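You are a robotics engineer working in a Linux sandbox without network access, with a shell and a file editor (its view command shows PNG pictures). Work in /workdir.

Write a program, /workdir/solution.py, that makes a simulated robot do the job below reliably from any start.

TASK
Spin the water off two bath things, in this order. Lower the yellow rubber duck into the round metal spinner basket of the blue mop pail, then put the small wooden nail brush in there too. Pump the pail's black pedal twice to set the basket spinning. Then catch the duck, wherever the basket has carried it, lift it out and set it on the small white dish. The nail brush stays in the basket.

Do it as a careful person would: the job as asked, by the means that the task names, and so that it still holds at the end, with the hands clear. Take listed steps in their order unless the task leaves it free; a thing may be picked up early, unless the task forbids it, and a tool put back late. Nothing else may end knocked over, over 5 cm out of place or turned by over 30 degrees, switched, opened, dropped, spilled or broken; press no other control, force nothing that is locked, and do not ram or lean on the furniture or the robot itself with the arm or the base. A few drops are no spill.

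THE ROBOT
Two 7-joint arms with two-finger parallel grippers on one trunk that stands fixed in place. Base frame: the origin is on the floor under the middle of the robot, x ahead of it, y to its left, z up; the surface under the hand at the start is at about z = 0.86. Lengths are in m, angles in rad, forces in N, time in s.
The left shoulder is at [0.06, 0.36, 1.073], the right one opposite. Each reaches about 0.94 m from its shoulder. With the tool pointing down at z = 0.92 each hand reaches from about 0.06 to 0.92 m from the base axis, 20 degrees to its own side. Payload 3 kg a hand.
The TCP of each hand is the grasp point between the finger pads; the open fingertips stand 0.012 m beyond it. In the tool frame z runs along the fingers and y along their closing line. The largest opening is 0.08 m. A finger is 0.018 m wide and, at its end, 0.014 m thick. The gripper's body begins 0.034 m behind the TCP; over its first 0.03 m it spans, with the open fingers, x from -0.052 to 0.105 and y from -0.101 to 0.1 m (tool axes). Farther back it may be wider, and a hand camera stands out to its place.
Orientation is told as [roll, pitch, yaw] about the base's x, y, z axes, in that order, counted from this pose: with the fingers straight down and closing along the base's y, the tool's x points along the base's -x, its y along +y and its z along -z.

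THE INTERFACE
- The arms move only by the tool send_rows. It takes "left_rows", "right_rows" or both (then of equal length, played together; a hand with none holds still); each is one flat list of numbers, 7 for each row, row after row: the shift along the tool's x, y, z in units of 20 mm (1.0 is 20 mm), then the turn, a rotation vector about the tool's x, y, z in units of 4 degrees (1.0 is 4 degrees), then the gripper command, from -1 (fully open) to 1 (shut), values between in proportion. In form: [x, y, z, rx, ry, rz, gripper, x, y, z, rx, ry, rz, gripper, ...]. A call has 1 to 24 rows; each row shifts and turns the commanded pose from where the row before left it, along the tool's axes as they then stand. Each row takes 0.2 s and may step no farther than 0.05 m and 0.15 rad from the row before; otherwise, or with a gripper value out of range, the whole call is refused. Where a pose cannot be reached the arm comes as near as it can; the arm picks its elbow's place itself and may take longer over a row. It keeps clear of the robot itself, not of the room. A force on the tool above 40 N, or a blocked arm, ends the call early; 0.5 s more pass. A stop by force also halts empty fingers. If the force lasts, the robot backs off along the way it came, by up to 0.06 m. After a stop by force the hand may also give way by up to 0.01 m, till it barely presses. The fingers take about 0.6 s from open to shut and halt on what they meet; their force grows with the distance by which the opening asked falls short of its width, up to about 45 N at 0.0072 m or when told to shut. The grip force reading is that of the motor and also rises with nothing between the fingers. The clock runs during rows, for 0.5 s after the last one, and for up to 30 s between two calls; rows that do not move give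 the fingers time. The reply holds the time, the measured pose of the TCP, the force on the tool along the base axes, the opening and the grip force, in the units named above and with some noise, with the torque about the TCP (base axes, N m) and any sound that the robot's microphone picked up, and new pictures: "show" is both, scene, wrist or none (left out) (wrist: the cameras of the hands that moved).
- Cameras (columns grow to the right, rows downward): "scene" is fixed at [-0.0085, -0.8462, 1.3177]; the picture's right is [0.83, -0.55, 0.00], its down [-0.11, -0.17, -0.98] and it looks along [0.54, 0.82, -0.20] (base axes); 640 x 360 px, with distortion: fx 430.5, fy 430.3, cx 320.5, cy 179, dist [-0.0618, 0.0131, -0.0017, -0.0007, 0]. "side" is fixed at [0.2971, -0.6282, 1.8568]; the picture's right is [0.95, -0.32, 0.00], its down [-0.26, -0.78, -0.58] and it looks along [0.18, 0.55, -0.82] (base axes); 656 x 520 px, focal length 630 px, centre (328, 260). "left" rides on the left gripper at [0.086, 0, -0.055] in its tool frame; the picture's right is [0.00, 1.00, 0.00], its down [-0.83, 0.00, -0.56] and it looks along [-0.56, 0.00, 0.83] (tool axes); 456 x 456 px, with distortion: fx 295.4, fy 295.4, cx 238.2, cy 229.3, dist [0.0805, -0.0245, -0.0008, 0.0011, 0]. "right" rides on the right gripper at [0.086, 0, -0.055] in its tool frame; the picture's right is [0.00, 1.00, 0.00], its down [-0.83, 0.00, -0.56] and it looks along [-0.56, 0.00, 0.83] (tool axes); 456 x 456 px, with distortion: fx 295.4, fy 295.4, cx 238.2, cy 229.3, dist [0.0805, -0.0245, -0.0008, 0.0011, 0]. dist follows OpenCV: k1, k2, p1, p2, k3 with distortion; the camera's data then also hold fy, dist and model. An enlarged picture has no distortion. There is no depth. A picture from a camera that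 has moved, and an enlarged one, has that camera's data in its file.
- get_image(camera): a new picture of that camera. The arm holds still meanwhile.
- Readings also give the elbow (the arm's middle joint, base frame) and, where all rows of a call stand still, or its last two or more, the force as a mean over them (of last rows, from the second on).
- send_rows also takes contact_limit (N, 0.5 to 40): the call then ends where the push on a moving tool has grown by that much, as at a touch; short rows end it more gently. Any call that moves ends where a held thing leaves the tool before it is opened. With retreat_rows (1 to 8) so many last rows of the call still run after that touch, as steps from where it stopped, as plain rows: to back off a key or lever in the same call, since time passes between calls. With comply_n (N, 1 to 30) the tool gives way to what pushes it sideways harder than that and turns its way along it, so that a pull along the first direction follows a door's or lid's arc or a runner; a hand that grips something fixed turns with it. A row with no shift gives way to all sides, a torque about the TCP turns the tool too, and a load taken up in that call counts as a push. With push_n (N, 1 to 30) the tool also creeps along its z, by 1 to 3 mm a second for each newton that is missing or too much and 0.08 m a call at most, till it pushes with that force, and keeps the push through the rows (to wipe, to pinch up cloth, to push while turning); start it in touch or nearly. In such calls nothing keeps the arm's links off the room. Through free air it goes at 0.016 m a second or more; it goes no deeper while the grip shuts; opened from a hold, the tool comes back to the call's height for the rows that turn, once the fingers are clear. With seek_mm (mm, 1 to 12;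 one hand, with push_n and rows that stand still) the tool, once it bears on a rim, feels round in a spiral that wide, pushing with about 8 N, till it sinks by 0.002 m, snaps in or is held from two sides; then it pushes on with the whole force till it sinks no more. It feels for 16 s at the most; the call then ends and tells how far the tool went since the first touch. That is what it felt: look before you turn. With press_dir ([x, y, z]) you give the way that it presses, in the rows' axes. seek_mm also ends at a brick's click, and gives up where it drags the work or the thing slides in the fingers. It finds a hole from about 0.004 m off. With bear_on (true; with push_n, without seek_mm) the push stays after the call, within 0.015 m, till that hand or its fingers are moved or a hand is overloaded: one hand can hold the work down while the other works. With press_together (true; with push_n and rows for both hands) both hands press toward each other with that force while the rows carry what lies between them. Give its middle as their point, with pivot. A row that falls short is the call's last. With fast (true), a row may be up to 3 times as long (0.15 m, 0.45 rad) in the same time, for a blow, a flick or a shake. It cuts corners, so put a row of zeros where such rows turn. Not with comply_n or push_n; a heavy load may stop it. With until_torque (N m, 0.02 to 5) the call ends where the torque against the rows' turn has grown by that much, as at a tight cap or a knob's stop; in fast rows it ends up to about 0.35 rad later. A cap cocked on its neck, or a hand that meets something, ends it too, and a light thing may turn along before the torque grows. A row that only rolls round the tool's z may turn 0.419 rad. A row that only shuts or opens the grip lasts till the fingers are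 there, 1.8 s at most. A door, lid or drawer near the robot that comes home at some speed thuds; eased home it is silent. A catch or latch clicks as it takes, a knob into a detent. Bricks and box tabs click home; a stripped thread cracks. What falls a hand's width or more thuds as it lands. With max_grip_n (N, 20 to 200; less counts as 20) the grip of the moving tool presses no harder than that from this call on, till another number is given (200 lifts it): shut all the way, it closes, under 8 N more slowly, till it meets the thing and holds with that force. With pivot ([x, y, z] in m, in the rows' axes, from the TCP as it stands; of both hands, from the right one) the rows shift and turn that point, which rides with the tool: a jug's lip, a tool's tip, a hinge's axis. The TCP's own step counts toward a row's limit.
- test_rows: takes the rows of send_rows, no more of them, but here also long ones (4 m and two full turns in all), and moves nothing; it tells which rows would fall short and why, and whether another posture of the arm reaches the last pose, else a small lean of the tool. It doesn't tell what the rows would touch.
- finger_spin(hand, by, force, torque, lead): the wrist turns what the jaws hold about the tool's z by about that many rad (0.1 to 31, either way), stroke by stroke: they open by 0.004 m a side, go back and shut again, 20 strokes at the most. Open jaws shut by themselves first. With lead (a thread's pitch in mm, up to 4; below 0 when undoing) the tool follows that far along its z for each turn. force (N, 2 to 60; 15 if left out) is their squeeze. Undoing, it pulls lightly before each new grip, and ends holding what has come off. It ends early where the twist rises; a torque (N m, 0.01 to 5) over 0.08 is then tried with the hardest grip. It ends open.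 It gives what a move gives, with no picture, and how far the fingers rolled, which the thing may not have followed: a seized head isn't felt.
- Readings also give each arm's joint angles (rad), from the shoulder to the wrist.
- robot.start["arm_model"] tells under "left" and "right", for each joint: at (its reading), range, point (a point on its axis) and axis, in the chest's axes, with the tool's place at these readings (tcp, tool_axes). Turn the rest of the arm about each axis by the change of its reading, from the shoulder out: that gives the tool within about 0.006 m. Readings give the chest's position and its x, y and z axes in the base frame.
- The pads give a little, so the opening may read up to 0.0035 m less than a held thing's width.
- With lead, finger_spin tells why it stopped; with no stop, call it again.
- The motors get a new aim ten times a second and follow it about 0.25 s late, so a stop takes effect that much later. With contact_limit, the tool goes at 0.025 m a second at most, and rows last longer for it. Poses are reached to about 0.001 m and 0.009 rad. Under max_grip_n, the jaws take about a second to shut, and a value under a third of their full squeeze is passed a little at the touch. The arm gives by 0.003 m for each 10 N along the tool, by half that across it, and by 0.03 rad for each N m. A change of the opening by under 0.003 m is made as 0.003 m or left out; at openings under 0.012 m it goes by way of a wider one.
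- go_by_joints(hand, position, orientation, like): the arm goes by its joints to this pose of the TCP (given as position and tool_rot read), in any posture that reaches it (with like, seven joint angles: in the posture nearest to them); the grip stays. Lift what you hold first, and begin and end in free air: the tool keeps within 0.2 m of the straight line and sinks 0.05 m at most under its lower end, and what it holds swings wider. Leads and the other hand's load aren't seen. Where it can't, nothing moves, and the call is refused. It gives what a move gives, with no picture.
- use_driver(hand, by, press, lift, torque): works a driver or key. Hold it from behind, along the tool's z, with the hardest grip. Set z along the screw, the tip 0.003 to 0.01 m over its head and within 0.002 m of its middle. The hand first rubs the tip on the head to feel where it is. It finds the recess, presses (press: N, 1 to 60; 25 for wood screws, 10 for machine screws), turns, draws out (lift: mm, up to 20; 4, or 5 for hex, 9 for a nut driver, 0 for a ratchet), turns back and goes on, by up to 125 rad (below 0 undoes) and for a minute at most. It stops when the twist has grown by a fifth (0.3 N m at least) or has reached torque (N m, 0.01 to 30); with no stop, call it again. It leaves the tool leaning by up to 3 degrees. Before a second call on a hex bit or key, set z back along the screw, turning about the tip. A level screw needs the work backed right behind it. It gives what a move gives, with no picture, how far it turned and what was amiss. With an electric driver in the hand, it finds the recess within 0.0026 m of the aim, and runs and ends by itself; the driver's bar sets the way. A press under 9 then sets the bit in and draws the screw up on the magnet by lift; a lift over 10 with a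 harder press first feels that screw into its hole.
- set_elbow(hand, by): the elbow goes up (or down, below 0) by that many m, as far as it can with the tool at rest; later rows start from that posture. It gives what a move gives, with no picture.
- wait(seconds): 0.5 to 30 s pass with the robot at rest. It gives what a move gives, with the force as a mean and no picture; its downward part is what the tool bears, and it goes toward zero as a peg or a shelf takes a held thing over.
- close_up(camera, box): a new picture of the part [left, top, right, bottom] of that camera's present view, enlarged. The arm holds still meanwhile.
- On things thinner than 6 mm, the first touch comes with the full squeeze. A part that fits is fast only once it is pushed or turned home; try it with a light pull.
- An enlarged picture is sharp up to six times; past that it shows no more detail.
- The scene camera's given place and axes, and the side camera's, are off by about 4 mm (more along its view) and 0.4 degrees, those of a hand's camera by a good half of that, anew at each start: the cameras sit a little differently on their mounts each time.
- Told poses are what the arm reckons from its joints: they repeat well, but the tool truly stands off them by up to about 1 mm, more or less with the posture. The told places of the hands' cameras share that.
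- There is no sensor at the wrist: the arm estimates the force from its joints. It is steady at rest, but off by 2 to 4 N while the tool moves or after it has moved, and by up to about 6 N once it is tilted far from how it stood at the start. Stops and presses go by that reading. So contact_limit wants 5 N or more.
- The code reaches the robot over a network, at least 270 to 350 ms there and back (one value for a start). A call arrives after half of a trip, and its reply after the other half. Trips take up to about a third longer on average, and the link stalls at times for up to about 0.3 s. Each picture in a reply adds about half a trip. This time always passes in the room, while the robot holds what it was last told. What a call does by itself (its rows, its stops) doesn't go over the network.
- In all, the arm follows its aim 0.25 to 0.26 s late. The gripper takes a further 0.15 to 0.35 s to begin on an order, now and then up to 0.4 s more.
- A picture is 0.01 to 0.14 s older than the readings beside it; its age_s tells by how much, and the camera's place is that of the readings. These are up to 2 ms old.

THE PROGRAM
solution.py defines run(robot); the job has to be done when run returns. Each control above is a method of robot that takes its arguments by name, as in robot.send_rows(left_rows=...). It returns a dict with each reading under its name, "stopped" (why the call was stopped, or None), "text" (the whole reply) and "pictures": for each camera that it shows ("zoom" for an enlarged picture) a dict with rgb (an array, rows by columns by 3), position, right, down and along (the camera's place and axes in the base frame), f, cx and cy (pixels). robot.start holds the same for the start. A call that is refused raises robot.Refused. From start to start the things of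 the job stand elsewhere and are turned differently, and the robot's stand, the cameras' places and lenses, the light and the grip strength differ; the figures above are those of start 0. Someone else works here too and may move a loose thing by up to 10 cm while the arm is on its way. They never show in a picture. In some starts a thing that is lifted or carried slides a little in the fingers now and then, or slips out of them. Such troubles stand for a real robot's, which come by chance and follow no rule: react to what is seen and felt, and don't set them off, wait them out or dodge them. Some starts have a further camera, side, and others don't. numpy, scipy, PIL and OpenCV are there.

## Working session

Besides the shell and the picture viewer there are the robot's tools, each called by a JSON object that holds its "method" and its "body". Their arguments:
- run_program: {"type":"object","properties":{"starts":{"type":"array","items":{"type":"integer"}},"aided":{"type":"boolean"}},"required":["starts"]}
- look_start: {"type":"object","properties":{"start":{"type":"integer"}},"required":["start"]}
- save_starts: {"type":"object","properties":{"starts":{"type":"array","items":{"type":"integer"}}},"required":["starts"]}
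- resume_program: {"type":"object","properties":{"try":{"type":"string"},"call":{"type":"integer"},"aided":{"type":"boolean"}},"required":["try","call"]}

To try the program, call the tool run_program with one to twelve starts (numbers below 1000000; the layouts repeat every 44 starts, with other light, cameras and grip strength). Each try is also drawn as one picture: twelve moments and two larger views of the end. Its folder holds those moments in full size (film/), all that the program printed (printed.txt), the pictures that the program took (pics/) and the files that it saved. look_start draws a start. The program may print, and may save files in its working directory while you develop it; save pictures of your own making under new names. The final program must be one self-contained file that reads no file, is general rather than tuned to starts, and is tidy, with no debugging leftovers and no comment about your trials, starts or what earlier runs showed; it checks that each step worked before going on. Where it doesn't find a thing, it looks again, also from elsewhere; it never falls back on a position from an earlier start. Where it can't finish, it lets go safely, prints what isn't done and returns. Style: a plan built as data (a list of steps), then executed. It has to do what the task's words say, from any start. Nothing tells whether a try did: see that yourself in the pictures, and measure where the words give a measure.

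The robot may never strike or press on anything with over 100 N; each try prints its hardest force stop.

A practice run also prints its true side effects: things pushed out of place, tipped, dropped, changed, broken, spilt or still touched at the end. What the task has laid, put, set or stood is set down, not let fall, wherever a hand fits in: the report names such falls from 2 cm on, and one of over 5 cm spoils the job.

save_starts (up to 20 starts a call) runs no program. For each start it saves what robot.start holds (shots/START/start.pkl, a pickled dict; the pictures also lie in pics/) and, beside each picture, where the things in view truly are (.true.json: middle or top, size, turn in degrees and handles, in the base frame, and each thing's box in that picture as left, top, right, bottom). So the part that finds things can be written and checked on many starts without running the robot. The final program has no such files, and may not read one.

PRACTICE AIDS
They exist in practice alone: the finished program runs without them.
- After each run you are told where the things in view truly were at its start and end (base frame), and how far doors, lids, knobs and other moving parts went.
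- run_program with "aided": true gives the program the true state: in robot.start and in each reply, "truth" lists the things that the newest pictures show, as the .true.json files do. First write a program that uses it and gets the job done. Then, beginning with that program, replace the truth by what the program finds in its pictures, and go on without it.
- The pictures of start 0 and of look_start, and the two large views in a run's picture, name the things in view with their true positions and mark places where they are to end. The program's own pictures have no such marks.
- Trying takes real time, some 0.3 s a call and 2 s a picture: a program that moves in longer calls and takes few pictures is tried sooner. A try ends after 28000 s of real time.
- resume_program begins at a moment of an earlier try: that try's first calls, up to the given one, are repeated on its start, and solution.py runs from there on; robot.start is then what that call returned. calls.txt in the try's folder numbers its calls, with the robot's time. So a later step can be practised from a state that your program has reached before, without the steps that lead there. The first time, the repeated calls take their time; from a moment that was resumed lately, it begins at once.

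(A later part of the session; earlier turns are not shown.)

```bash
    swing = turn(UP, skew - np.clip(0.4 * skew, -0.27, 0.27))
    costs = only(abs(skew) < 0.8) + 1.5 * abs(skew) + 0.5 * ramp(abs(along), 0.025, 0.032)
    return moved_to(tool_pose(heading, pitch), points), openings, costs, shift(points) @ swing @ shift(-points) @ pose


GRIPS = {"duck": duck_grips, "brush": brush_grips}


def pedal_tools(pedal, tools, angle):
    """The tool poses that put the shut fingertips on the pedal's tread when it is down by the angle."""
    tread = pedal @ shift(PEDAL_PIVOT) @ turn(LEFT, angle - PEDAL_SLOPE) @ shift(np.array([0.088, 0, 0.007]))
    return moved_to(tools, origin(tread) - 0.012 * axis(tools, 2))


class Planner:
    """Chooses poses for the hands."""

    def __init__(self, scene, arms):
        self.scene, self.arms = scene, arms

    def above(self, poses, height):
        """The poses raised along their way of approach, which slants away from the pail's wall."""
        spokes = (origin(poses) - self.scene.spot("pail")) * FLAT
        slant = np.interp(length(spokes), [0.05, 0.11, 0.14, 0.3, 0.4], [-2.5, -1, 0.7, 0.3, 0])
        return shift((UP + spokes * slant[..., None]) * np.asarray(height)[..., None]) @ poses

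    def overhead(self, pose):
        return self.above(pose, TRAVEL_HEIGHT - origin(pose)[2])

    def tightness(self, centres, radii, name):
        """A cost for balls that come close to anything but the named thing; infinite where they touch."""
        def cost(gaps, least, ample):
            gap = (gaps - radii).min(axis=(1, 2))
            return only(gap > least) + ramp(gap, ample, 0) ** 2

        spoke, height = apart(centres, self.scene.spot("pail")), centres[..., 2]
        share = ramp(height, COUNTER, PAIL_RIM - 0.0035)
        wall = np.hypot(spoke - np.interp(share, [0, 1], [PAIL_FOOT, PAIL_RADIUS]) + 0.0035,
                        np.maximum(height - PAIL_RIM + 0.0035, 0)) - 0.0035
        inside, over = BASKET_RADIUS - spoke, height - BASKET_RIM
        basket = np.where(spoke < PAIL_FOOT, np.hypot(np.maximum(inside, 0), np.maximum(over, 0)), 1.0)
        total = 3 * cost(wall, 0.002, 0.02) + cost(basket, 0.001, 0.008) + 3 * cost(self.scene.counter.room(centres), 0.004, 0.03)
        for other in self.scene.poses.keys() & GRIPS.keys() - {name}:
            body = SHAPES[other].body
            gaps = [length(centres - centre) - radius for centre, radius in zip(placed(self.scene.poses[other], body[:, :3]), body[:, 3])]
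            total += 2 * cost(np.min(gaps, axis=0), 0.002, 0.015)
        return total

    def crowding(self, arm, tools, openings, name=None, held=None):
        """The tightness for the arm, and for what it holds, on the way down to these poses."""
        path = arm.eased(self.above(tools[:, None], np.array([0, 0.02, 0.05, 0.09, 0.15])))
        centres, radii = arm.bulk(path, np.reshape(openings, (-1, 1)))
        lowest = (centres[:, 0, :, 2] - radii).min(axis=1) - COUNTER
        total = self.tightness(centres, radii, name) + only(lowest > 0.008) + ramp(lowest, 0.02, 0)
        if held is not None:
            body = SHAPES[name].body
            total += self.tightness(placed(path @ held, body[:, :3]), body[:, 3], name)
        return total

    def outlook(self, target, arms, earlier):
        """From where to look at the target: steeply, unhindered, and otherwise than the earlier poses."""
        heading, slant = combinations(HEADINGS, [0.12, 0.27, 0.42, 0.6, 0.8])
        tools = tool_pose(heading, CAMERA_SLANT - 0.2 - slant)
        eyes = placed(tools, CAMERA_PLACE[None])[:, 0]
        back = np.tan(slant) * (TRAVEL_HEIGHT + eyes[:, 2] - target[2])
        tools = moved_to(tools, (target - eyes - back[:, None] * axis(turn(UP, heading), 0)) * FLAT + UP * TRAVEL_HEIGHT)
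        eyes += origin(tools)
        depth = self.scene.counter.depth
        costs = 1.5 * abs(slant - 0.27) + only((depth(origin(tools) - 0.25 * axis(tools, 2)) < 0.29) & (depth(eyes) < 0.4))
        costs += 3 * self.scene.behind_pail(eyes[:, None], target + ring(0.06, 0.0, 12)).mean(axis=1)
        for pose in earlier:
            costs += ramp(abs(wrap(heading - bearing(-axis(pose, 0)))), 1.6, 0)
        choices = []
        for rank, arm in enumerate(arms):
            totals = costs + 0.2 * arm.strain(tools) + 0.12 * abs(arm.twist(tools) - arm.twist(arm.pose)) + 0.6 * rank
            choices.append(Choice(totals.min(), arm, tools[totals.argmin()]))
        return min(choices, key=lambda choice: choice.cost)

    def spots(self, name, onward):
        """Where a thing can be stood on the counter for the onward arm, and a cost for each place."""
        spots = self.scene.counter.free_spots()
        for other in self.scene.poses.keys() - {name}:
            spots = spots[apart(spots, self.scene.spot(other)) > SHAPES[other].radius + 0.06]
        costs = (3 * ramp(apart(spots, onward.shoulder), 0.7, 0.9) + 2 * ramp(apart(spots, self.scene.spot("pail")), 0.29, 0.19)
                 + ramp(self.scene.counter.depth(spots), 0.1, 0.05) + ramp(self.scene.counter.room(spots + 0.1 * UP), 0.15, 0.05))
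        return spots[costs < 4], costs[costs < 4]

    def nearest_arm(self, place):
        return min(self.arms, key=lambda arm: apart(arm.shoulder, self.scene.spot(place)))

    def setting(self, arm, name, held, opening, place, aside=False, bound=np.inf):
        """How the arm best sets what it holds in its place or, with aside, on the counter on the way there."""
        shape, goal = SHAPES[name], self.scene.spot(place)
        in_basket = place == "pail" and not aside
        floor = COUNTER if aside else BASKET_FLOOR if in_basket else DISH_FLOOR

        # For each pitch of the hand: how the thing then hangs, and how far it has left to sink.
        hands = tool_pose(0 * PITCHES, PITCHES)
        things = hands @ held
        rolls, heights = np.array(shape.rests).T
        tilts = np.arccos(np.clip(things[:, 2, 1:3] @ [np.sin(rolls), np.cos(rolls)], -1, 1))
        rest, tilt = tilts.argmin(axis=1), tilts.min(axis=1)
        level = floor - placed(things, shape.hull)[..., 2].min(axis=1)
        if in_basket:
            level = np.maximum(level, BASKET_RIM + 0.003 - (placed(hands, PALM[:, :3])[..., 2] - PALM[:, 3]).min(axis=1))
        fall = level + shape.centre(things)[:, 2] - floor - (heights + shape.middle[2] * np.cos(rolls))[rest]
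        pitch_costs = only((tilt < shape.tilt) & (fall < 0.04)) + 1.3 * (fall / 0.02) ** 2
        if name == "duck":
            pitch_costs += 3 * tilt + (rest > 0) * (2 if aside or in_basket else 20)

        if aside:
            spots, spot_costs = self.spots(name, self.nearest_arm(place))
        elif in_basket:
            along, across = combinations(np.arange(-3, 6) * 0.012, np.arange(-2, 3) * 0.011)
            spots, spot_costs = np.c_[along, across, 0 * along], 0 * along
        else:
            spots, spot_costs = goal[None], np.zeros(1)
        heading, pitch, spot = combinations(HEADINGS, np.flatnonzero(pitch_costs < bound), np.arange(len(spots)))
        if not len(heading):
            return Choice()
        tools = shift(np.outer(level[pitch], UP)) @ turn(UP, heading) @ hands[pitch]
        if in_basket:
            tools = shift(goal * FLAT + placed(turn(UP, heading), spots[spot][:, None])[:, 0]) @ tools
        else:
            tools = shift((spots[spot] - shape.centre(tools @ held)) * FLAT) @ tools
        things = tools @ held
        centres = shape.centre(things)
        costs = pitch_costs[pitch] + spot_costs[spot] + arm.strain(tools)
        if in_basket and name == "duck":
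            # Tail to the wall: the spin then leaves its head near the middle, and the brush has room.
            costs += 40 * abs(apart(centres, goal) - 0.046) + 0.8 * (1 - dot(axis(things, 0), unit((goal - centres) * FLAT)))
        elif aside and name == "brush":
            costs += 1 - abs(dot(axis(things, 0), unit((centres - self.nearest_arm(place).shoulder) * FLAT)))
        best, cost = cheapest(costs, lambda some: self.crowding(arm, tools[some], opening, name, held), bound)
        return Choice() if best is None else Choice(cost, arm, tools[best], opening, things[best])

    def transfer(self, name, place, aside=False, bound=np.inf):
        """The grip and the setting that together cost least, and that cost."""
        tools, openings, costs, things = GRIPS[name](self.scene.poses[name])
        if not self.scene.in_pail(self.scene.spot(name)):
            swung = apart(placed(things, SHAPES[name].body[:, :3]), self.scene.spot("pail")) - SHAPES[name].body[:, 3]
            costs = costs + 2 * ramp(swung.min(axis=1), PAIL_FOOT + 0.006, PAIL_FOOT - 0.01)
        grips = []
        for arm in self.arms:
            totals = costs + arm.strain(tools)
            some = np.flatnonzero(totals < bound)
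            if len(some):
                totals = totals[some] + self.crowding(arm, tools[some], openings[some], name)
                grips += [Choice(total, arm, tools[i], openings[i], things[i]) for total, i in zip(totals, some)]
        best = (bound, None, None)
        for grip in sorted(grips, key=lambda choice: choice.cost):
            if grip.cost + 0.5 >= best[0]:
                break
            held = np.linalg.inv(grip.tool) @ grip.thing
            setting = self.setting(grip.arm, name, held, 0.058, place, aside, best[0] - grip.cost - 0.1)
            if setting.arm:
                best = (grip.cost + setting.cost, grip, setting)
        return best

    def next_move(self, name, place):
        """A grip for taking the thing to its place, and whether it first goes aside onto the counter."""
        direct, grip, _ = self.transfer(name, place)
        if direct > 4:
            first, side_grip, setting = self.transfer(name, place, aside=True, bound=direct - 2)
            if side_grip:
                before = self.scene.poses[name]
                self.scene.poses[name] = setting.thing
                onward = self.transfer(name, place, bound=direct - first + 1)[1]
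                self.scene.poses[name] = before
                if onward or not grip:
                    return side_grip, True
        if not grip:
            raise Setback(f"no safe grip on the {name} was found")
        return grip, False

    def pedal_press(self):
        """The arm and the hand's turn for pressing the pedal, with the fingertips on its tread."""
        pedal = self.scene.poses["pedal"]
        heading, pitch = combinations(bearing(-axis(pedal, 0)) + np.linspace(-0.6, 0.6, 5), [-0.45, -0.3, -0.15])
        top, bottom = (pedal_tools(pedal, tool_pose(heading, pitch), angle) for angle in (0.0, PEDAL_TRAVEL))
        choices = []
        for arm in self.arms:
            costs = arm.strain(top) + arm.strain(bottom) + self.crowding(arm, top, 0.0) + self.crowding(arm, bottom, 0.0)
            costs += 4 * abs(pitch + 0.3) + dot(axis(top, 1), axis(pedal, 0)) ** 2
            choices.append(Choice(costs.min(), arm, top[costs.argmin()], 0.0))
        best = min(choices, key=lambda choice: choice.cost)
        if best.cost == np.inf:
            raise Setback("no safe way to the pedal was found")
        return best


EOF
python3 - <<'EOF'
p='/workdir/src/b_shapes.py';s=open(p).read()
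s=s.replace('''    body: np.ndarray = None        # balls that stand for it when room is reckoned
''','''    body: np.ndarray = None        # balls that stand for it when room is reckoned
    hull: np.ndarray = None        # points of which the lowest one meets the floor first
    tilt: float = 0.0              # how aslant it may be set down
''')
s=s.replace('''DUCK = Shape(
    patches={"yellow": [blob(DUCK_HEAD, 0.0217), DUCK_BEAK,
                        np.maximum(blob([-0.0046, 0, 0.0199], [0.0354, 0.035, 0.0228]), [-1, -1, 0]),
''','''DUCK_BODY = np.maximum(blob([-0.0046, 0, 0.0199], [0.0354, 0.035, 0.0228]), [-1, -1, 0])
DUCK = Shape(
    patches={"yellow": [blob(DUCK_HEAD, 0.0217), DUCK_BEAK, DUCK_BODY,
''')
s=s.replace("middle=(0.0, 0.0, 0.03),","middle=(0.0, 0.0, 0.03), hull=DUCK_BODY, tilt=0.25,")
s=s.replace("core=(0.024, 0.0, 0.014), radius=0.05, yaws=24,","core=(0.024, 0.0, 0.014), radius=0.05, yaws=24, hull=blob([0, 0, 0], 0.002, box=[0.044, 0.014, 0.015]), tilt=0.55,")
open(p,'w').write(s)
EOF
cat > src/g_job.py <<'EOF'
# --------------------------------------------------------------------------------- job

class Job:
    """The robot at work: its checks and actions."""

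    GRIP_FORCE = {"duck": 20, "brush": 25}
    HOVER = 0.07

    def __init__(self, robot):
        self.robot = robot
        self.arms = [Arm(robot, side) for side in ("left", "right")]
        self.scene = Scene()
        self.planner = Planner(self.scene, self.arms)
        self.arm = None             # the arm at work; the other one is parked
        self.load = None            # the name of what it holds
        self.held = None            # the pose of that in the tool's frame
        self.aside = False          # whether that is on its way to the counter
        self.strokes = 0
        self.before_spin = None
        self.outlooks, self.views = [], []
        self.start_views = [arm.view(overview=True) for arm in self.arms]
        for view in self.start_views:
            self.scene.counter.carve(view)
        self.start_views += [Camera().view(picture, overview=True)
                             for name, picture in robot.start["pictures"].items() if name in ("scene", "side")]

    # Moving and looking.

    def use(self, arm):
        for other in self.arms:
            if other is not arm:
                other.park()
        self.arm = arm

    def follow_load(self):
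        """Keeps the scene up to date with what the hand holds, and notices when that is lost."""
        if self.load:
            self.scene.poses[self.load] = self.arm.pose @ self.held
            if not self.arm.holding:
                raise Setback(f"the {self.load} slipped out of the fingers")

    def column(self, pose, top, bottom):
        """Poses along the way of approach to a pose, from one height above it to another."""
        heights = np.linspace(top, bottom, int(abs(top - bottom) / 0.025) + 2)[1:]
        return self.arm.eased(self.planner.above(pose, heights))

    def lower(self, pose, height, force=8, **options):
        """Feels its way down to a height above the pose; gives how much of the way was left at a touch."""
        start = origin(self.arm.goal)[2] - origin(pose)[2]
        self.arm.follow(self.column(pose, max(start, height), height), rest=1, contact_limit=force, **options)
        self.follow_load()
        return origin(self.arm.pose)[2] - origin(pose)[2] - height

    def rise(self):
        height = TRAVEL_HEIGHT - origin(self.arm.goal)[2]
        if height > 0.01:
            self.arm.move(self.column(self.arm.goal, 0, height), speed=0.13)
            self.follow_load()

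    def look(self, target, arm=None):
        """A view of the target from a new direction, or None if no hand gets near it."""
        arms = [arm] if arm else [self.arm] if self.load else sorted(self.arms, key=lambda each: each is not self.arm)
        choice = self.planner.outlook(target, arms, [pose for aim, pose in self.outlooks[-3:] if apart(aim, target) < 0.1])
        if choice.cost == np.inf:
            return None
        self.use(choice.arm)
        self.arm.travel(choice.tool, show="wrist")
        self.follow_load()
        view = self.arm.view(overview=True)
        self.scene.counter.carve(view)
        self.outlooks.append((target, choice.tool))
        self.views = self.views[-3:] + [view]
        return view

    def aim(self, name, point):
        """What to look at for a thing that may be at the point: all of the basket, if it is in there."""
        if name == "pail" or (name in GRIPS and self.scene.in_pail(point)):
            return (point if name == "pail" else self.scene.spot("pail")) * FLAT + UP * BASKET_FLOOR
        return point * FLAT + UP * (COUNTER + 0.02)

    def places_for(self, name):
        """Where to look for a thing, the likeliest place first."""
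        if name in self.scene.poses:
            near = self.scene.spot(name)
            del self.scene.poses[name]
        else:
            centre = 0.4 * AHEAD if name == "pail" else self.scene.spot("pail")
            guess = self.scene.search(name, self.start_views + self.views, centre, 0.9)
            near = SHAPES[name].centre(guess.pose) if guess.likely else centre
        places = sorted(self.scene.counter.lookouts(), key=lambda place: apart(place, near))
        return [near, near] + ([self.scene.spot("pail")] if name in GRIPS else []) + places

    def confirm(self, name, views):
        """Whether the views show a thing where it was last seen, or a hand's width from there."""
        fit = self.scene.track(name, views)
        if not fit.sure and name in ("pail", "dish"):
            fit = self.scene.search(name, views, self.scene.spot(name), 0.13)
        if fit.sure:
            self.scene.note(name, fit.pose)
        return fit.sure

    def find(self, name):
        """Looks for a thing until two views from different sides agree on it."""
        for place in self.places_for(name):
            first = self.look(self.aim(name, place))
            if first is None:
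                continue
            if name != "pail" and apart(place, self.scene.spot("pail")) < 0.3:
                self.confirm("pail", [first])
            guess = self.scene.search(name, [first], place, 0.25)
            if not guess.likely:
                continue
            spot = SHAPES[name].centre(guess.pose)
            second = self.look(self.aim(name, spot), self.arm)
            fit = self.scene.match(SHAPES[name], [first, second], spot) if second else Fit()
            if fit.sure:
                self.scene.note(name, fit.pose)
                return [first, second]
        raise Failure(f"the {name} was not found")

    def get_ready(self, arm, target):
        """Takes an arm into use; its camera has to have compared a few views of the counter."""
        self.use(arm)
        while len(arm.camera.features) < 3 and self.look(target, arm):
            pass

    def recover(self):
        """After a setback: lets go unless a thing is safely held, and takes the hand up."""
        if self.arm is None:
            return
        if self.load and not self.arm.holding:
            self.scene.poses[self.load] = self.arm.pose @ self.held
            self.load = None
        if not self.load and 0.01 < self.arm.width and self.arm.opening == 0:
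            self.arm.set_fingers(0.07)
        self.rise()

    # Carrying things.

    def approach(self, name, pose, heights):
        """Goes down toward a pose, keeping it on the thing by a look at each height; gives that pose."""
        self.arm.travel(self.planner.overhead(pose))
        for height in heights:
            if self.lower(pose, height, show="wrist") > 0.005:
                raise Setback(f"the hand met something on its way to the {name}")
            fit = self.scene.track(name, [self.arm.view()])
            change = fit.pose @ np.linalg.inv(self.scene.poses[name]) @ pose
            if not fit.likely or apart(origin(change), origin(pose)) > 0.012:
                raise Setback(f"the {name} is no longer where it was")
            self.scene.poses[name], pose = fit.pose, moved_to(pose, origin(change))
        return pose

    def see_load(self, view):
        fit = self.scene.track_in_hand(self.load, self.arm.pose, view)
        if fit.likely:
            self.held = np.linalg.inv(self.arm.pose) @ fit.pose
            self.follow_load()

    def pick(self, name, grip):
        self.get_ready(grip.arm, self.aim(name, self.scene.spot(name)))
        self.arm.opening = grip.opening
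        pose = self.approach(name, grip.tool, [self.HOVER, 0.0])
        if apart(origin(pose), origin(self.arm.goal)) > 0.003:
            self.arm.move([pose], speed=0.02)
        self.arm.set_fingers(0.0, max_grip_n=self.GRIP_FORCE[name])
        if not self.arm.holding or self.arm.width > 0.056:
            raise Setback(f"the fingers didn't close well on the {name}")
        self.load, self.held = name, np.linalg.inv(grip.tool) @ grip.thing
        self.arm.move(self.column(pose, 0, 0.025), speed=0.025, rest=1, show="wrist")
        self.follow_load()
        self.see_load(self.arm.view())
        self.rise()

    def choose_setting(self, place):
        opening = min(self.arm.width + 0.016, WIDE_OPEN)
        for aside in (self.aside, True):
            setting = self.planner.setting(self.arm, self.load, self.held, opening, place, aside)
            if setting.arm:
                self.aside = aside
                return setting
        raise Setback(f"no safe way to set the {self.load} down was found")

    def set_down(self, place):
        setting = self.choose_setting(place)
        self.arm.travel(self.planner.overhead(setting.tool), show="wrist")
        self.follow_load()
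        view = self.arm.view()
        self.see_load(view)
        if not self.aside:
            expected = self.scene.spot(place)
            if not self.confirm(place, [view]):
                self.find(place)
            if apart(self.scene.spot(place), expected) > 0.02:
                raise Setback(f"the {place} is no longer where it was")
        setting = self.choose_setting(place)
        self.arm.travel(self.planner.overhead(setting.tool))
        if self.lower(setting.tool, 0.02, show="wrist") > 0.005:
            raise Setback(f"the hand met something on its way to the {place}")
        if place == "dish" and not self.aside:
            fit = self.scene.track(place, [self.arm.view()])
            if not fit.likely or apart(origin(fit.pose), self.scene.spot(place)) > 0.012:
                raise Setback("the dish is no longer where it was")
        self.lower(setting.tool, -0.001, force=5)
        self.arm.set_fingers(setting.opening)
        self.load = None
        self.arm.move(self.column(self.arm.goal, 0, 0.04), speed=0.05)
        self.rise()

    def carry(self, name, place):
        if not self.load:
            grip, self.aside = self.planner.next_move(name, place)
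            self.pick(name, grip)
        self.set_down(place)

    def lies(self, name, place):
        """Whether the thing is seen to lie in the pail's basket, or to stand on the dish."""
        if self.load:
            return False
        views = self.find(name)
        if place == "pail":
            return self.scene.in_pail(self.scene.spot(name))
        if apart(self.scene.spot(name), self.scene.spot(place)) < 0.1 and not self.confirm(place, views):
            self.find(place)
        return apart(self.scene.spot(name), self.scene.spot(place)) < 0.02 and self.scene.poses[name][2, 2] > 0.9

    # Pumping.

    def find_pedal(self):
        """Looks round the pail for its pedal, then at the pedal itself."""
        views = self.find("pail")
        for side in np.cross(UP, self.scene.counter.inward) * [[-1], [1]]:
            guess = self.scene.search_pedal(views + self.start_views)
            target = PEDAL.centre(guess.pose) if guess.likely else self.scene.spot("pail") + 0.22 * side + 0.1 * UP
            views = [view for view in (self.look(target), self.look(target)) if view]
            fit = self.scene.search_pedal(views)
            if fit.sure:
                self.scene.note("pedal", fit.pose)
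                return
        raise Setback("the pedal was not found")

    def pump(self, count):
        if self.strokes >= count:
            raise Failure("the pedal was pumped, but the basket didn't turn")
        if self.before_spin is None:
            self.find("duck")
            self.before_spin = np.linalg.inv(self.scene.poses["pail"]) @ self.scene.poses["duck"]
        self.find_pedal()
        press = self.planner.pedal_press()
        self.get_ready(press.arm, self.scene.spot("pedal"))
        self.arm.opening = 0.0
        self.approach("pedal", press.tool, [self.HOVER, 0.012])

        def arc(*shares):
            return [pedal_tools(self.scene.poses["pedal"], press.tool, share * PEDAL_TRAVEL) for share in shares]

        self.arm.move(arc(-0.1), speed=0.03)
        while self.strokes < count:
            self.arm.follow(arc(0.15, 0.45, 0.72, 0.93, 1.06), speed=0.2)
            if origin(self.arm.pose)[2] > origin(arc(0.93)[0])[2] and not self.arm.reply["stopped"]:
                self.arm.follow(arc(1.14))
            pressed = origin(self.arm.pose)[2] < origin(arc(0.85)[0])[2]
            self.strokes += pressed
            self.arm.move(arc(0.7, 0.4, 0.1, -0.1), speed=0.2)
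            if not pressed:
                raise Setback("the pedal didn't go all the way down")
        self.rise()

    def spun(self, count):
        """Whether all strokes are made and the basket has carried the duck round and come to rest."""
        if self.strokes < count:
            return False
        self.robot.wait(seconds=5)
        for _ in range(10):
            self.find("duck")
            seen = self.scene.poses["duck"]
            self.arm.move([], rest=5, show="wrist")
            fit = self.scene.track("duck", [self.arm.view()])
            if fit.likely and apart(origin(fit.pose), origin(seen)) < 0.004:
                change = np.linalg.inv(self.scene.poses["pail"] @ self.before_spin) @ seen
                return length(origin(change)) > 0.005 or change[0, 0] < 0.99
        raise Failure("the basket didn't come to rest")

    # Beginning and end.

    def known(self, *names):
        return all(name in self.scene.poses for name in names)

    def survey(self, *names):
        for name in names:
            if not self.known(name):
                self.find(name)

    def hands_clear(self):
        return self.arm is None

    def withdraw(self):
        self.use(None)

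    def give_up(self):
        """Sets down what is held, on the counter if it can, and takes the hands away."""
        self.recover()
        if self.load:
            self.aside = True
            self.set_down("pail")
        self.withdraw()


@dataclass
class Step:
    """A part of the job: the action is repeated until the check holds."""
    what: str
    check: Callable
    action: Callable
    arguments: tuple = ()


PLAN = [
    Step("find the things", Job.known, Job.survey, ("pail", "dish", "brush")),
    Step("lower the duck into the basket", Job.lies, Job.carry, ("duck", "pail")),
    Step("put the brush into the basket", Job.lies, Job.carry, ("brush", "pail")),
    Step("pump the pedal twice and let the basket spin", Job.spun, Job.pump, (2,)),
    Step("set the duck on the dish", Job.lies, Job.carry, ("duck", "dish")),
    Step("leave the brush in the basket", Job.lies, Job.carry, ("brush", "pail")),
    Step("take the hands away", Job.hands_clear, Job.withdraw),
]
ATTEMPTS = 12


def perform(job, step):
    troubled = False
    for _ in range(ATTEMPTS):
        try:
            if troubled:
                job.recover()
            troubled = False
            if step.check(job, *step.arguments):
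                return
            step.action(job, *step.arguments)
        except Setback as setback:
            print(f"{step.what}: {setback}; trying again")
            troubled = True
    raise Failure("too many attempts went wrong")


def run(robot):
    job = Job(robot)
    for index, step in enumerate(PLAN):
        try:
            perform(job, step)
            print(f"done: {step.what}")
        except (Failure, robot.Refused) as failure:
            print(f"stopped: {failure}")
            for left in PLAN[index:-1]:
                print(f"not done: {left.what}")
            try:
                job.give_up()
            except (Setback, Failure, robot.Refused) as trouble:
                print(f"not done: {PLAN[-1].what} ({trouble})")
            return
EOF
./build.sh && cat > t12.py <<'EOF'
import sys,time,os,lib
from sol import *
class R:pass
starts=[int(x) for x in sys.argv[1:]] or sorted(int(x) for x in os.listdir('shots'))
for s in starts:
    d,t=lib.load(s);t0=time.time()
    if s%2:del d['pictures']['side']
    r=R();r.start=d;job=Job(r);sc=job.scene;views=job.start_views
    ax=np.array(t['pedal']['axis']);b=np.array(t['basket']['top'])
    out=f'{s:2d} edge {np.degrees(bearing(sc.counter.inward)-bearing(ax)):4.0f} {sc.counter.depth(b):.3f}'
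    for name,key in(('pail','basket'),('dish','dish'),('brush','brush'),('duck','duck')):
        tp=np.array(t[key]['top' if name=='pail' else 'centre'])
        f=sc.search(name,views,np.array([0.4,0,0]) if name=='pail' else sc.spot('pail'),0.9);pose=f.pose
        if pose is None:out+=f' | {name} none';continue
        if f.likely:sc.note(name,pose)
        out+=f' | {name} {f.score:.2f} {apart(origin(pose),tp)*1e3:6.1f}'
    f=sc.search_pedal(views);out+=f' | pedal {f.score:.2f} {np.degrees(wrap(bearing(axis(f.pose,0))-bearing(ax)+np.pi/2)):.1f}'
    print(out,f'{time.time()-t0:.1f}s',flush=True)
EOF
(OMP_NUM_THREADS=1 python3 t12.py $(seq 0 24) > /tmp/o1.txt 2>&1 &  OMP_NUM_THREADS=1 python3 t12.py $(seq 25 47) 61 62 > /tmp/o2.txt 2>&1; wait); cat /tmp/o1.txt /tmp/o2.txt
```

```text
 0 edge    3 0.110 | pail 0.51    0.3 | dish 0.75    0.5 | brush 0.58    0.9 | duck 0.45    1.3 | pedal 0.41 0.1 8.2s
 1 edge    1 0.137 | pail 0.56    2.4 | dish 0.50    6.3 | brush 0.35  629.8 | duck 0.54    3.8 | pedal 0.38 -0.1 6.6s
 2 edge  -70 0.643 | pail 0.78    2.5 | dish 0.80    1.8 | brush 0.76    0.7 | duck 0.65    0.8 | pedal 0.23 6.2 6.5s
 3 edge    0 0.150 | pail 0.67    6.1 | dish 0.71    7.2 | brush 0.65    6.0 | duck 0.61    5.5 | pedal 0.36 0.3 5.9s
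 4 edge    0 0.140 | pail 0.71    3.8 | dish 0.81    3.9 | brush 0.66    1.8 | duck 0.54    3.0 | pedal 0.60 0.4 8.4s
 5 edge    0 0.140 | pail 0.72    2.7 | dish 0.60    1.1 | brush 0.77    4.1 | duck 0.60    4.9 | pedal 0.58 -0.1 6.6s
 6 edge    0 0.140 | pail 0.51    2.7 | dish 0.64    3.7 | brush 0.59    1.2 | duck 0.43    1.6 | pedal 0.46 -0.3 7.4s
 7 edge    4 0.066 | pail 0.59    3.9 | dish 0.62    0.3 | brush 0.67    5.5 | duck 0.41    2.5 | pedal 0.26 -0.0 4.6s
 8 edge    0 0.140 | pail 0.63    3.2 | dish 0.77    1.7 | brush 0.75    2.4 | duck 0.60    0.1 | pedal 0.27 0.4 7.7s
 9 edge    0 0.140 | pail 0.73    2.2 | dish 0.61    5.8 | brush 0.63    2.5 | duck 0.55    2.9 | pedal 0.58 0.5 6.0s
10 edge    2 0.114 | pail 0.49    2.8 | dish 0.66    7.6 | brush 0.68    7.4 | duck 0.46    5.5 | pedal 0.33 -0.3 6.9s
11 edge    0 0.140 | pail 0.73    2.5 | dish 0.64    1.0 | brush 0.72    2.9 | duck 0.58    2.3 | pedal 0.55 0.1 6.5s
12 edge    1 0.138 | pail 0.68    5.9 | dish 0.44    6.3 | brush 0.63    5.7 | duck 0.57    4.7 | pedal 0.45 0.3 8.4s
13 edge    1 0.147 | pail 0.59    1.5 | dish 0.88    1.7 | brush 0.72    0.5 | duck 0.52    1.1 | pedal 0.40 -0.7 5.3s
14 edge   67 0.428 | pail 0.61    4.8 | dish 0.40 1157.3 | brush 0.17  400.2 | duck 0.14  370.9 | pedal 0.16 -0.3 7.4s
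15 edge    0 0.140 | pail 0.62    0.6 | dish 0.66    5.6 | brush 0.75    2.6 | duck 0.66    3.2 | pedal 0.41 -0.3 5.8s
16 edge   68 0.367 | pail 0.56    3.4 | dish 0.67 1064.1 | brush 0.24  836.0 | duck 0.10  489.8 | pedal 0.32 -0.7 6.5s
17 edge -116 0.354 | pail 0.72    2.1 | dish 0.86    4.4 | brush 0.77    2.8 | duck 0.58    2.5 | pedal 0.23 11.9 6.2s
18 edge   -0 0.148 | pail 0.65    2.5 | dish 0.81    3.4 | brush 0.65    2.8 | duck 0.58    3.9 | pedal 0.38 -0.1 8.6s
19 edge    0 0.140 | pail 0.71    6.6 | dish 0.91    5.1 | brush 0.53    5.9 | duck 0.50    5.0 | pedal 0.48 0.2 6.8s
20 edge    0 0.140 | pail 0.63    3.2 | dish 0.94    0.2 | brush 0.69    2.4 | duck 0.49    2.7 | pedal 0.50 -0.0 8.9s
21 edge   68 0.415 | pail 0.38   13.2 | dish 0.47 1112.3 | brush 0.48  428.5 | duck 0.14  930.1 | pedal 0.22 -138.4 4.4s
22 edge   66 0.381 | pail 0.60    2.3 | dish 0.43  713.1 | brush 0.17  497.0 | duck 0.21  317.9 | pedal 0.26 -0.2 6.2s
23 edge    0 0.140 | pail 0.64    3.9 | dish 0.70    6.6 | brush 0.54    3.3 | duck 0.42    9.7 | pedal 0.54 0.5 5.9s
24 edge   -2 0.100 | pail 0.50    2.9 | dish 0.67    2.9 | brush 0.70    1.9 | duck 0.60    2.3 | pedal 0.43 0.1 6.8s
25 edge   -0 0.154 | pail 0.71    0.3 | dish 0.93    1.9 | brush 0.71    2.7 | duck 0.58    2.8 | pedal 0.34 -0.5 6.7s
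26 edge    0 0.140 | pail 0.73    1.4 | dish 0.69    2.2 | brush 0.74    1.6 | duck 0.63    2.4 | pedal 0.60 -0.1 7.4s
27 edge    1 0.133 | pail 0.62    1.1 | dish 0.58    4.6 | brush 0.58    3.5 | duck 0.58    1.4 | pedal 0.30 -0.5 6.1s
28 edge    1 0.144 | pail 0.74    2.5 | dish 0.76    1.6 | brush 0.61    5.1 | duck 0.60    0.6 | pedal 0.32 0.2 9.2s
29 edge    0 0.167 | pail 0.65    5.8 | dish 0.82   20.9 | brush 0.68   15.6 | duck 0.55    2.9 | pedal 0.26 -0.2 6.7s
30 edge    1 0.136 | pail 0.56    0.9 | dish 0.51    6.1 | brush 0.55    8.0 | duck 0.39    0.7 | pedal 0.44 0.0 8.1s
31 edge    0 0.150 | pail 0.68    4.0 | dish 0.51    4.8 | brush 0.71    2.3 | duck 0.58    2.0 | pedal 0.55 -0.4 5.6s
32 edge    0 0.140 | pail 0.72    2.5 | dish 0.83    2.4 | brush 0.81    1.3 | duck 0.68    0.6 | pedal 0.46 -0.6 8.0s
33 edge    1 0.134 | pail 0.67    3.1 | dish 0.77    5.1 | brush 0.77    3.5 | duck 0.55    2.2 | pedal 0.39 0.6 6.3s
34 edge    0 0.140 | pail 0.53    4.0 | dish 0.60    4.2 | brush 0.47    2.9 | duck 0.46    3.9 | pedal 0.29 -0.2 8.7s
35 edge    1 0.125 | pail 0.54    6.5 | dish 0.62    5.7 | brush 0.48   10.8 | duck 0.40    6.4 | pedal 0.36 -0.7 5.1s
36 edge    0 0.140 | pail 0.65    1.6 | dish 0.93    0.4 | brush 0.77    1.4 | duck 0.67    0.4 | pedal 0.43 -0.1 9.6s
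37 edge    1 0.120 | pail 0.70    0.9 | dish 0.88    3.8 | brush 0.82    3.1 | duck 0.72    3.9 | pedal 0.52 -0.4 5.5s
38 edge    2 0.115 | pail 0.61    5.3 | dish 0.64    4.1 | brush 0.71    2.0 | duck 0.51    2.0 | pedal 0.32 -0.3 7.9s
39 edge    1 0.137 | pail 0.71    2.1 | dish 0.63    1.6 | brush 0.86    5.7 | duck 0.58    2.2 | pedal 0.42 0.2 6.2s
40 edge   -0 0.153 | pail 0.67    2.2 | dish 0.90    2.3 | brush 0.73    0.8 | duck 0.58    3.9 | pedal 0.36 -0.3 7.8s
41 edge    0 0.140 | pail 0.73    0.2 | dish 0.76    4.1 | brush 0.52    0.6 | duck 0.56    2.5 | pedal 0.48 -0.2 6.5s
42 edge    0 0.140 | pail 0.67    1.4 | dish 0.71    1.1 | brush 0.57    1.8 | duck 0.60    0.9 | pedal 0.33 0.2 8.5s
43 edge    0 0.140 | pail 0.73    2.6 | dish 0.60    1.9 | brush 0.70    3.4 | duck 0.49    2.0 | pedal 0.58 0.3 5.6s
44 edge   67 0.470 | pail 0.47    1.7 | dish 0.55  937.2 | brush 0.20  903.6 | duck 0.13  853.8 | pedal 0.36 -0.2 7.1s
45 edge    1 0.125 | pail 0.61    4.1 | dish 0.63    2.1 | brush 0.59    0.8 | duck 0.58    2.2 | pedal 0.26 -0.1 6.0s
46 edge   -1 0.137 | pail 0.65    3.5 | dish 0.76    1.4 | brush 0.71    2.7 | duck 0.58    2.0 | pedal 0.29 -0.3 7.9s
47 edge    0 0.150 | pail 0.67    3.0 | dish 0.81    4.6 | brush 0.68    3.5 | duck 0.51    3.3 | pedal 0.55 -0.3 5.8s
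61 edge    0 0.160 | pail 0.72    4.3 | dish 0.87    5.8 | brush 0.59    7.2 | duck 0.62    4.8 | pedal 0.19 0.5 5.2s
62 edge   -0 0.146 | pail 0.54    3.0 | dish 0.75    2.1 | brush 0.69    2.1 | duck 0.57    3.5 | pedal 0.31 -0.3 7.9s
```

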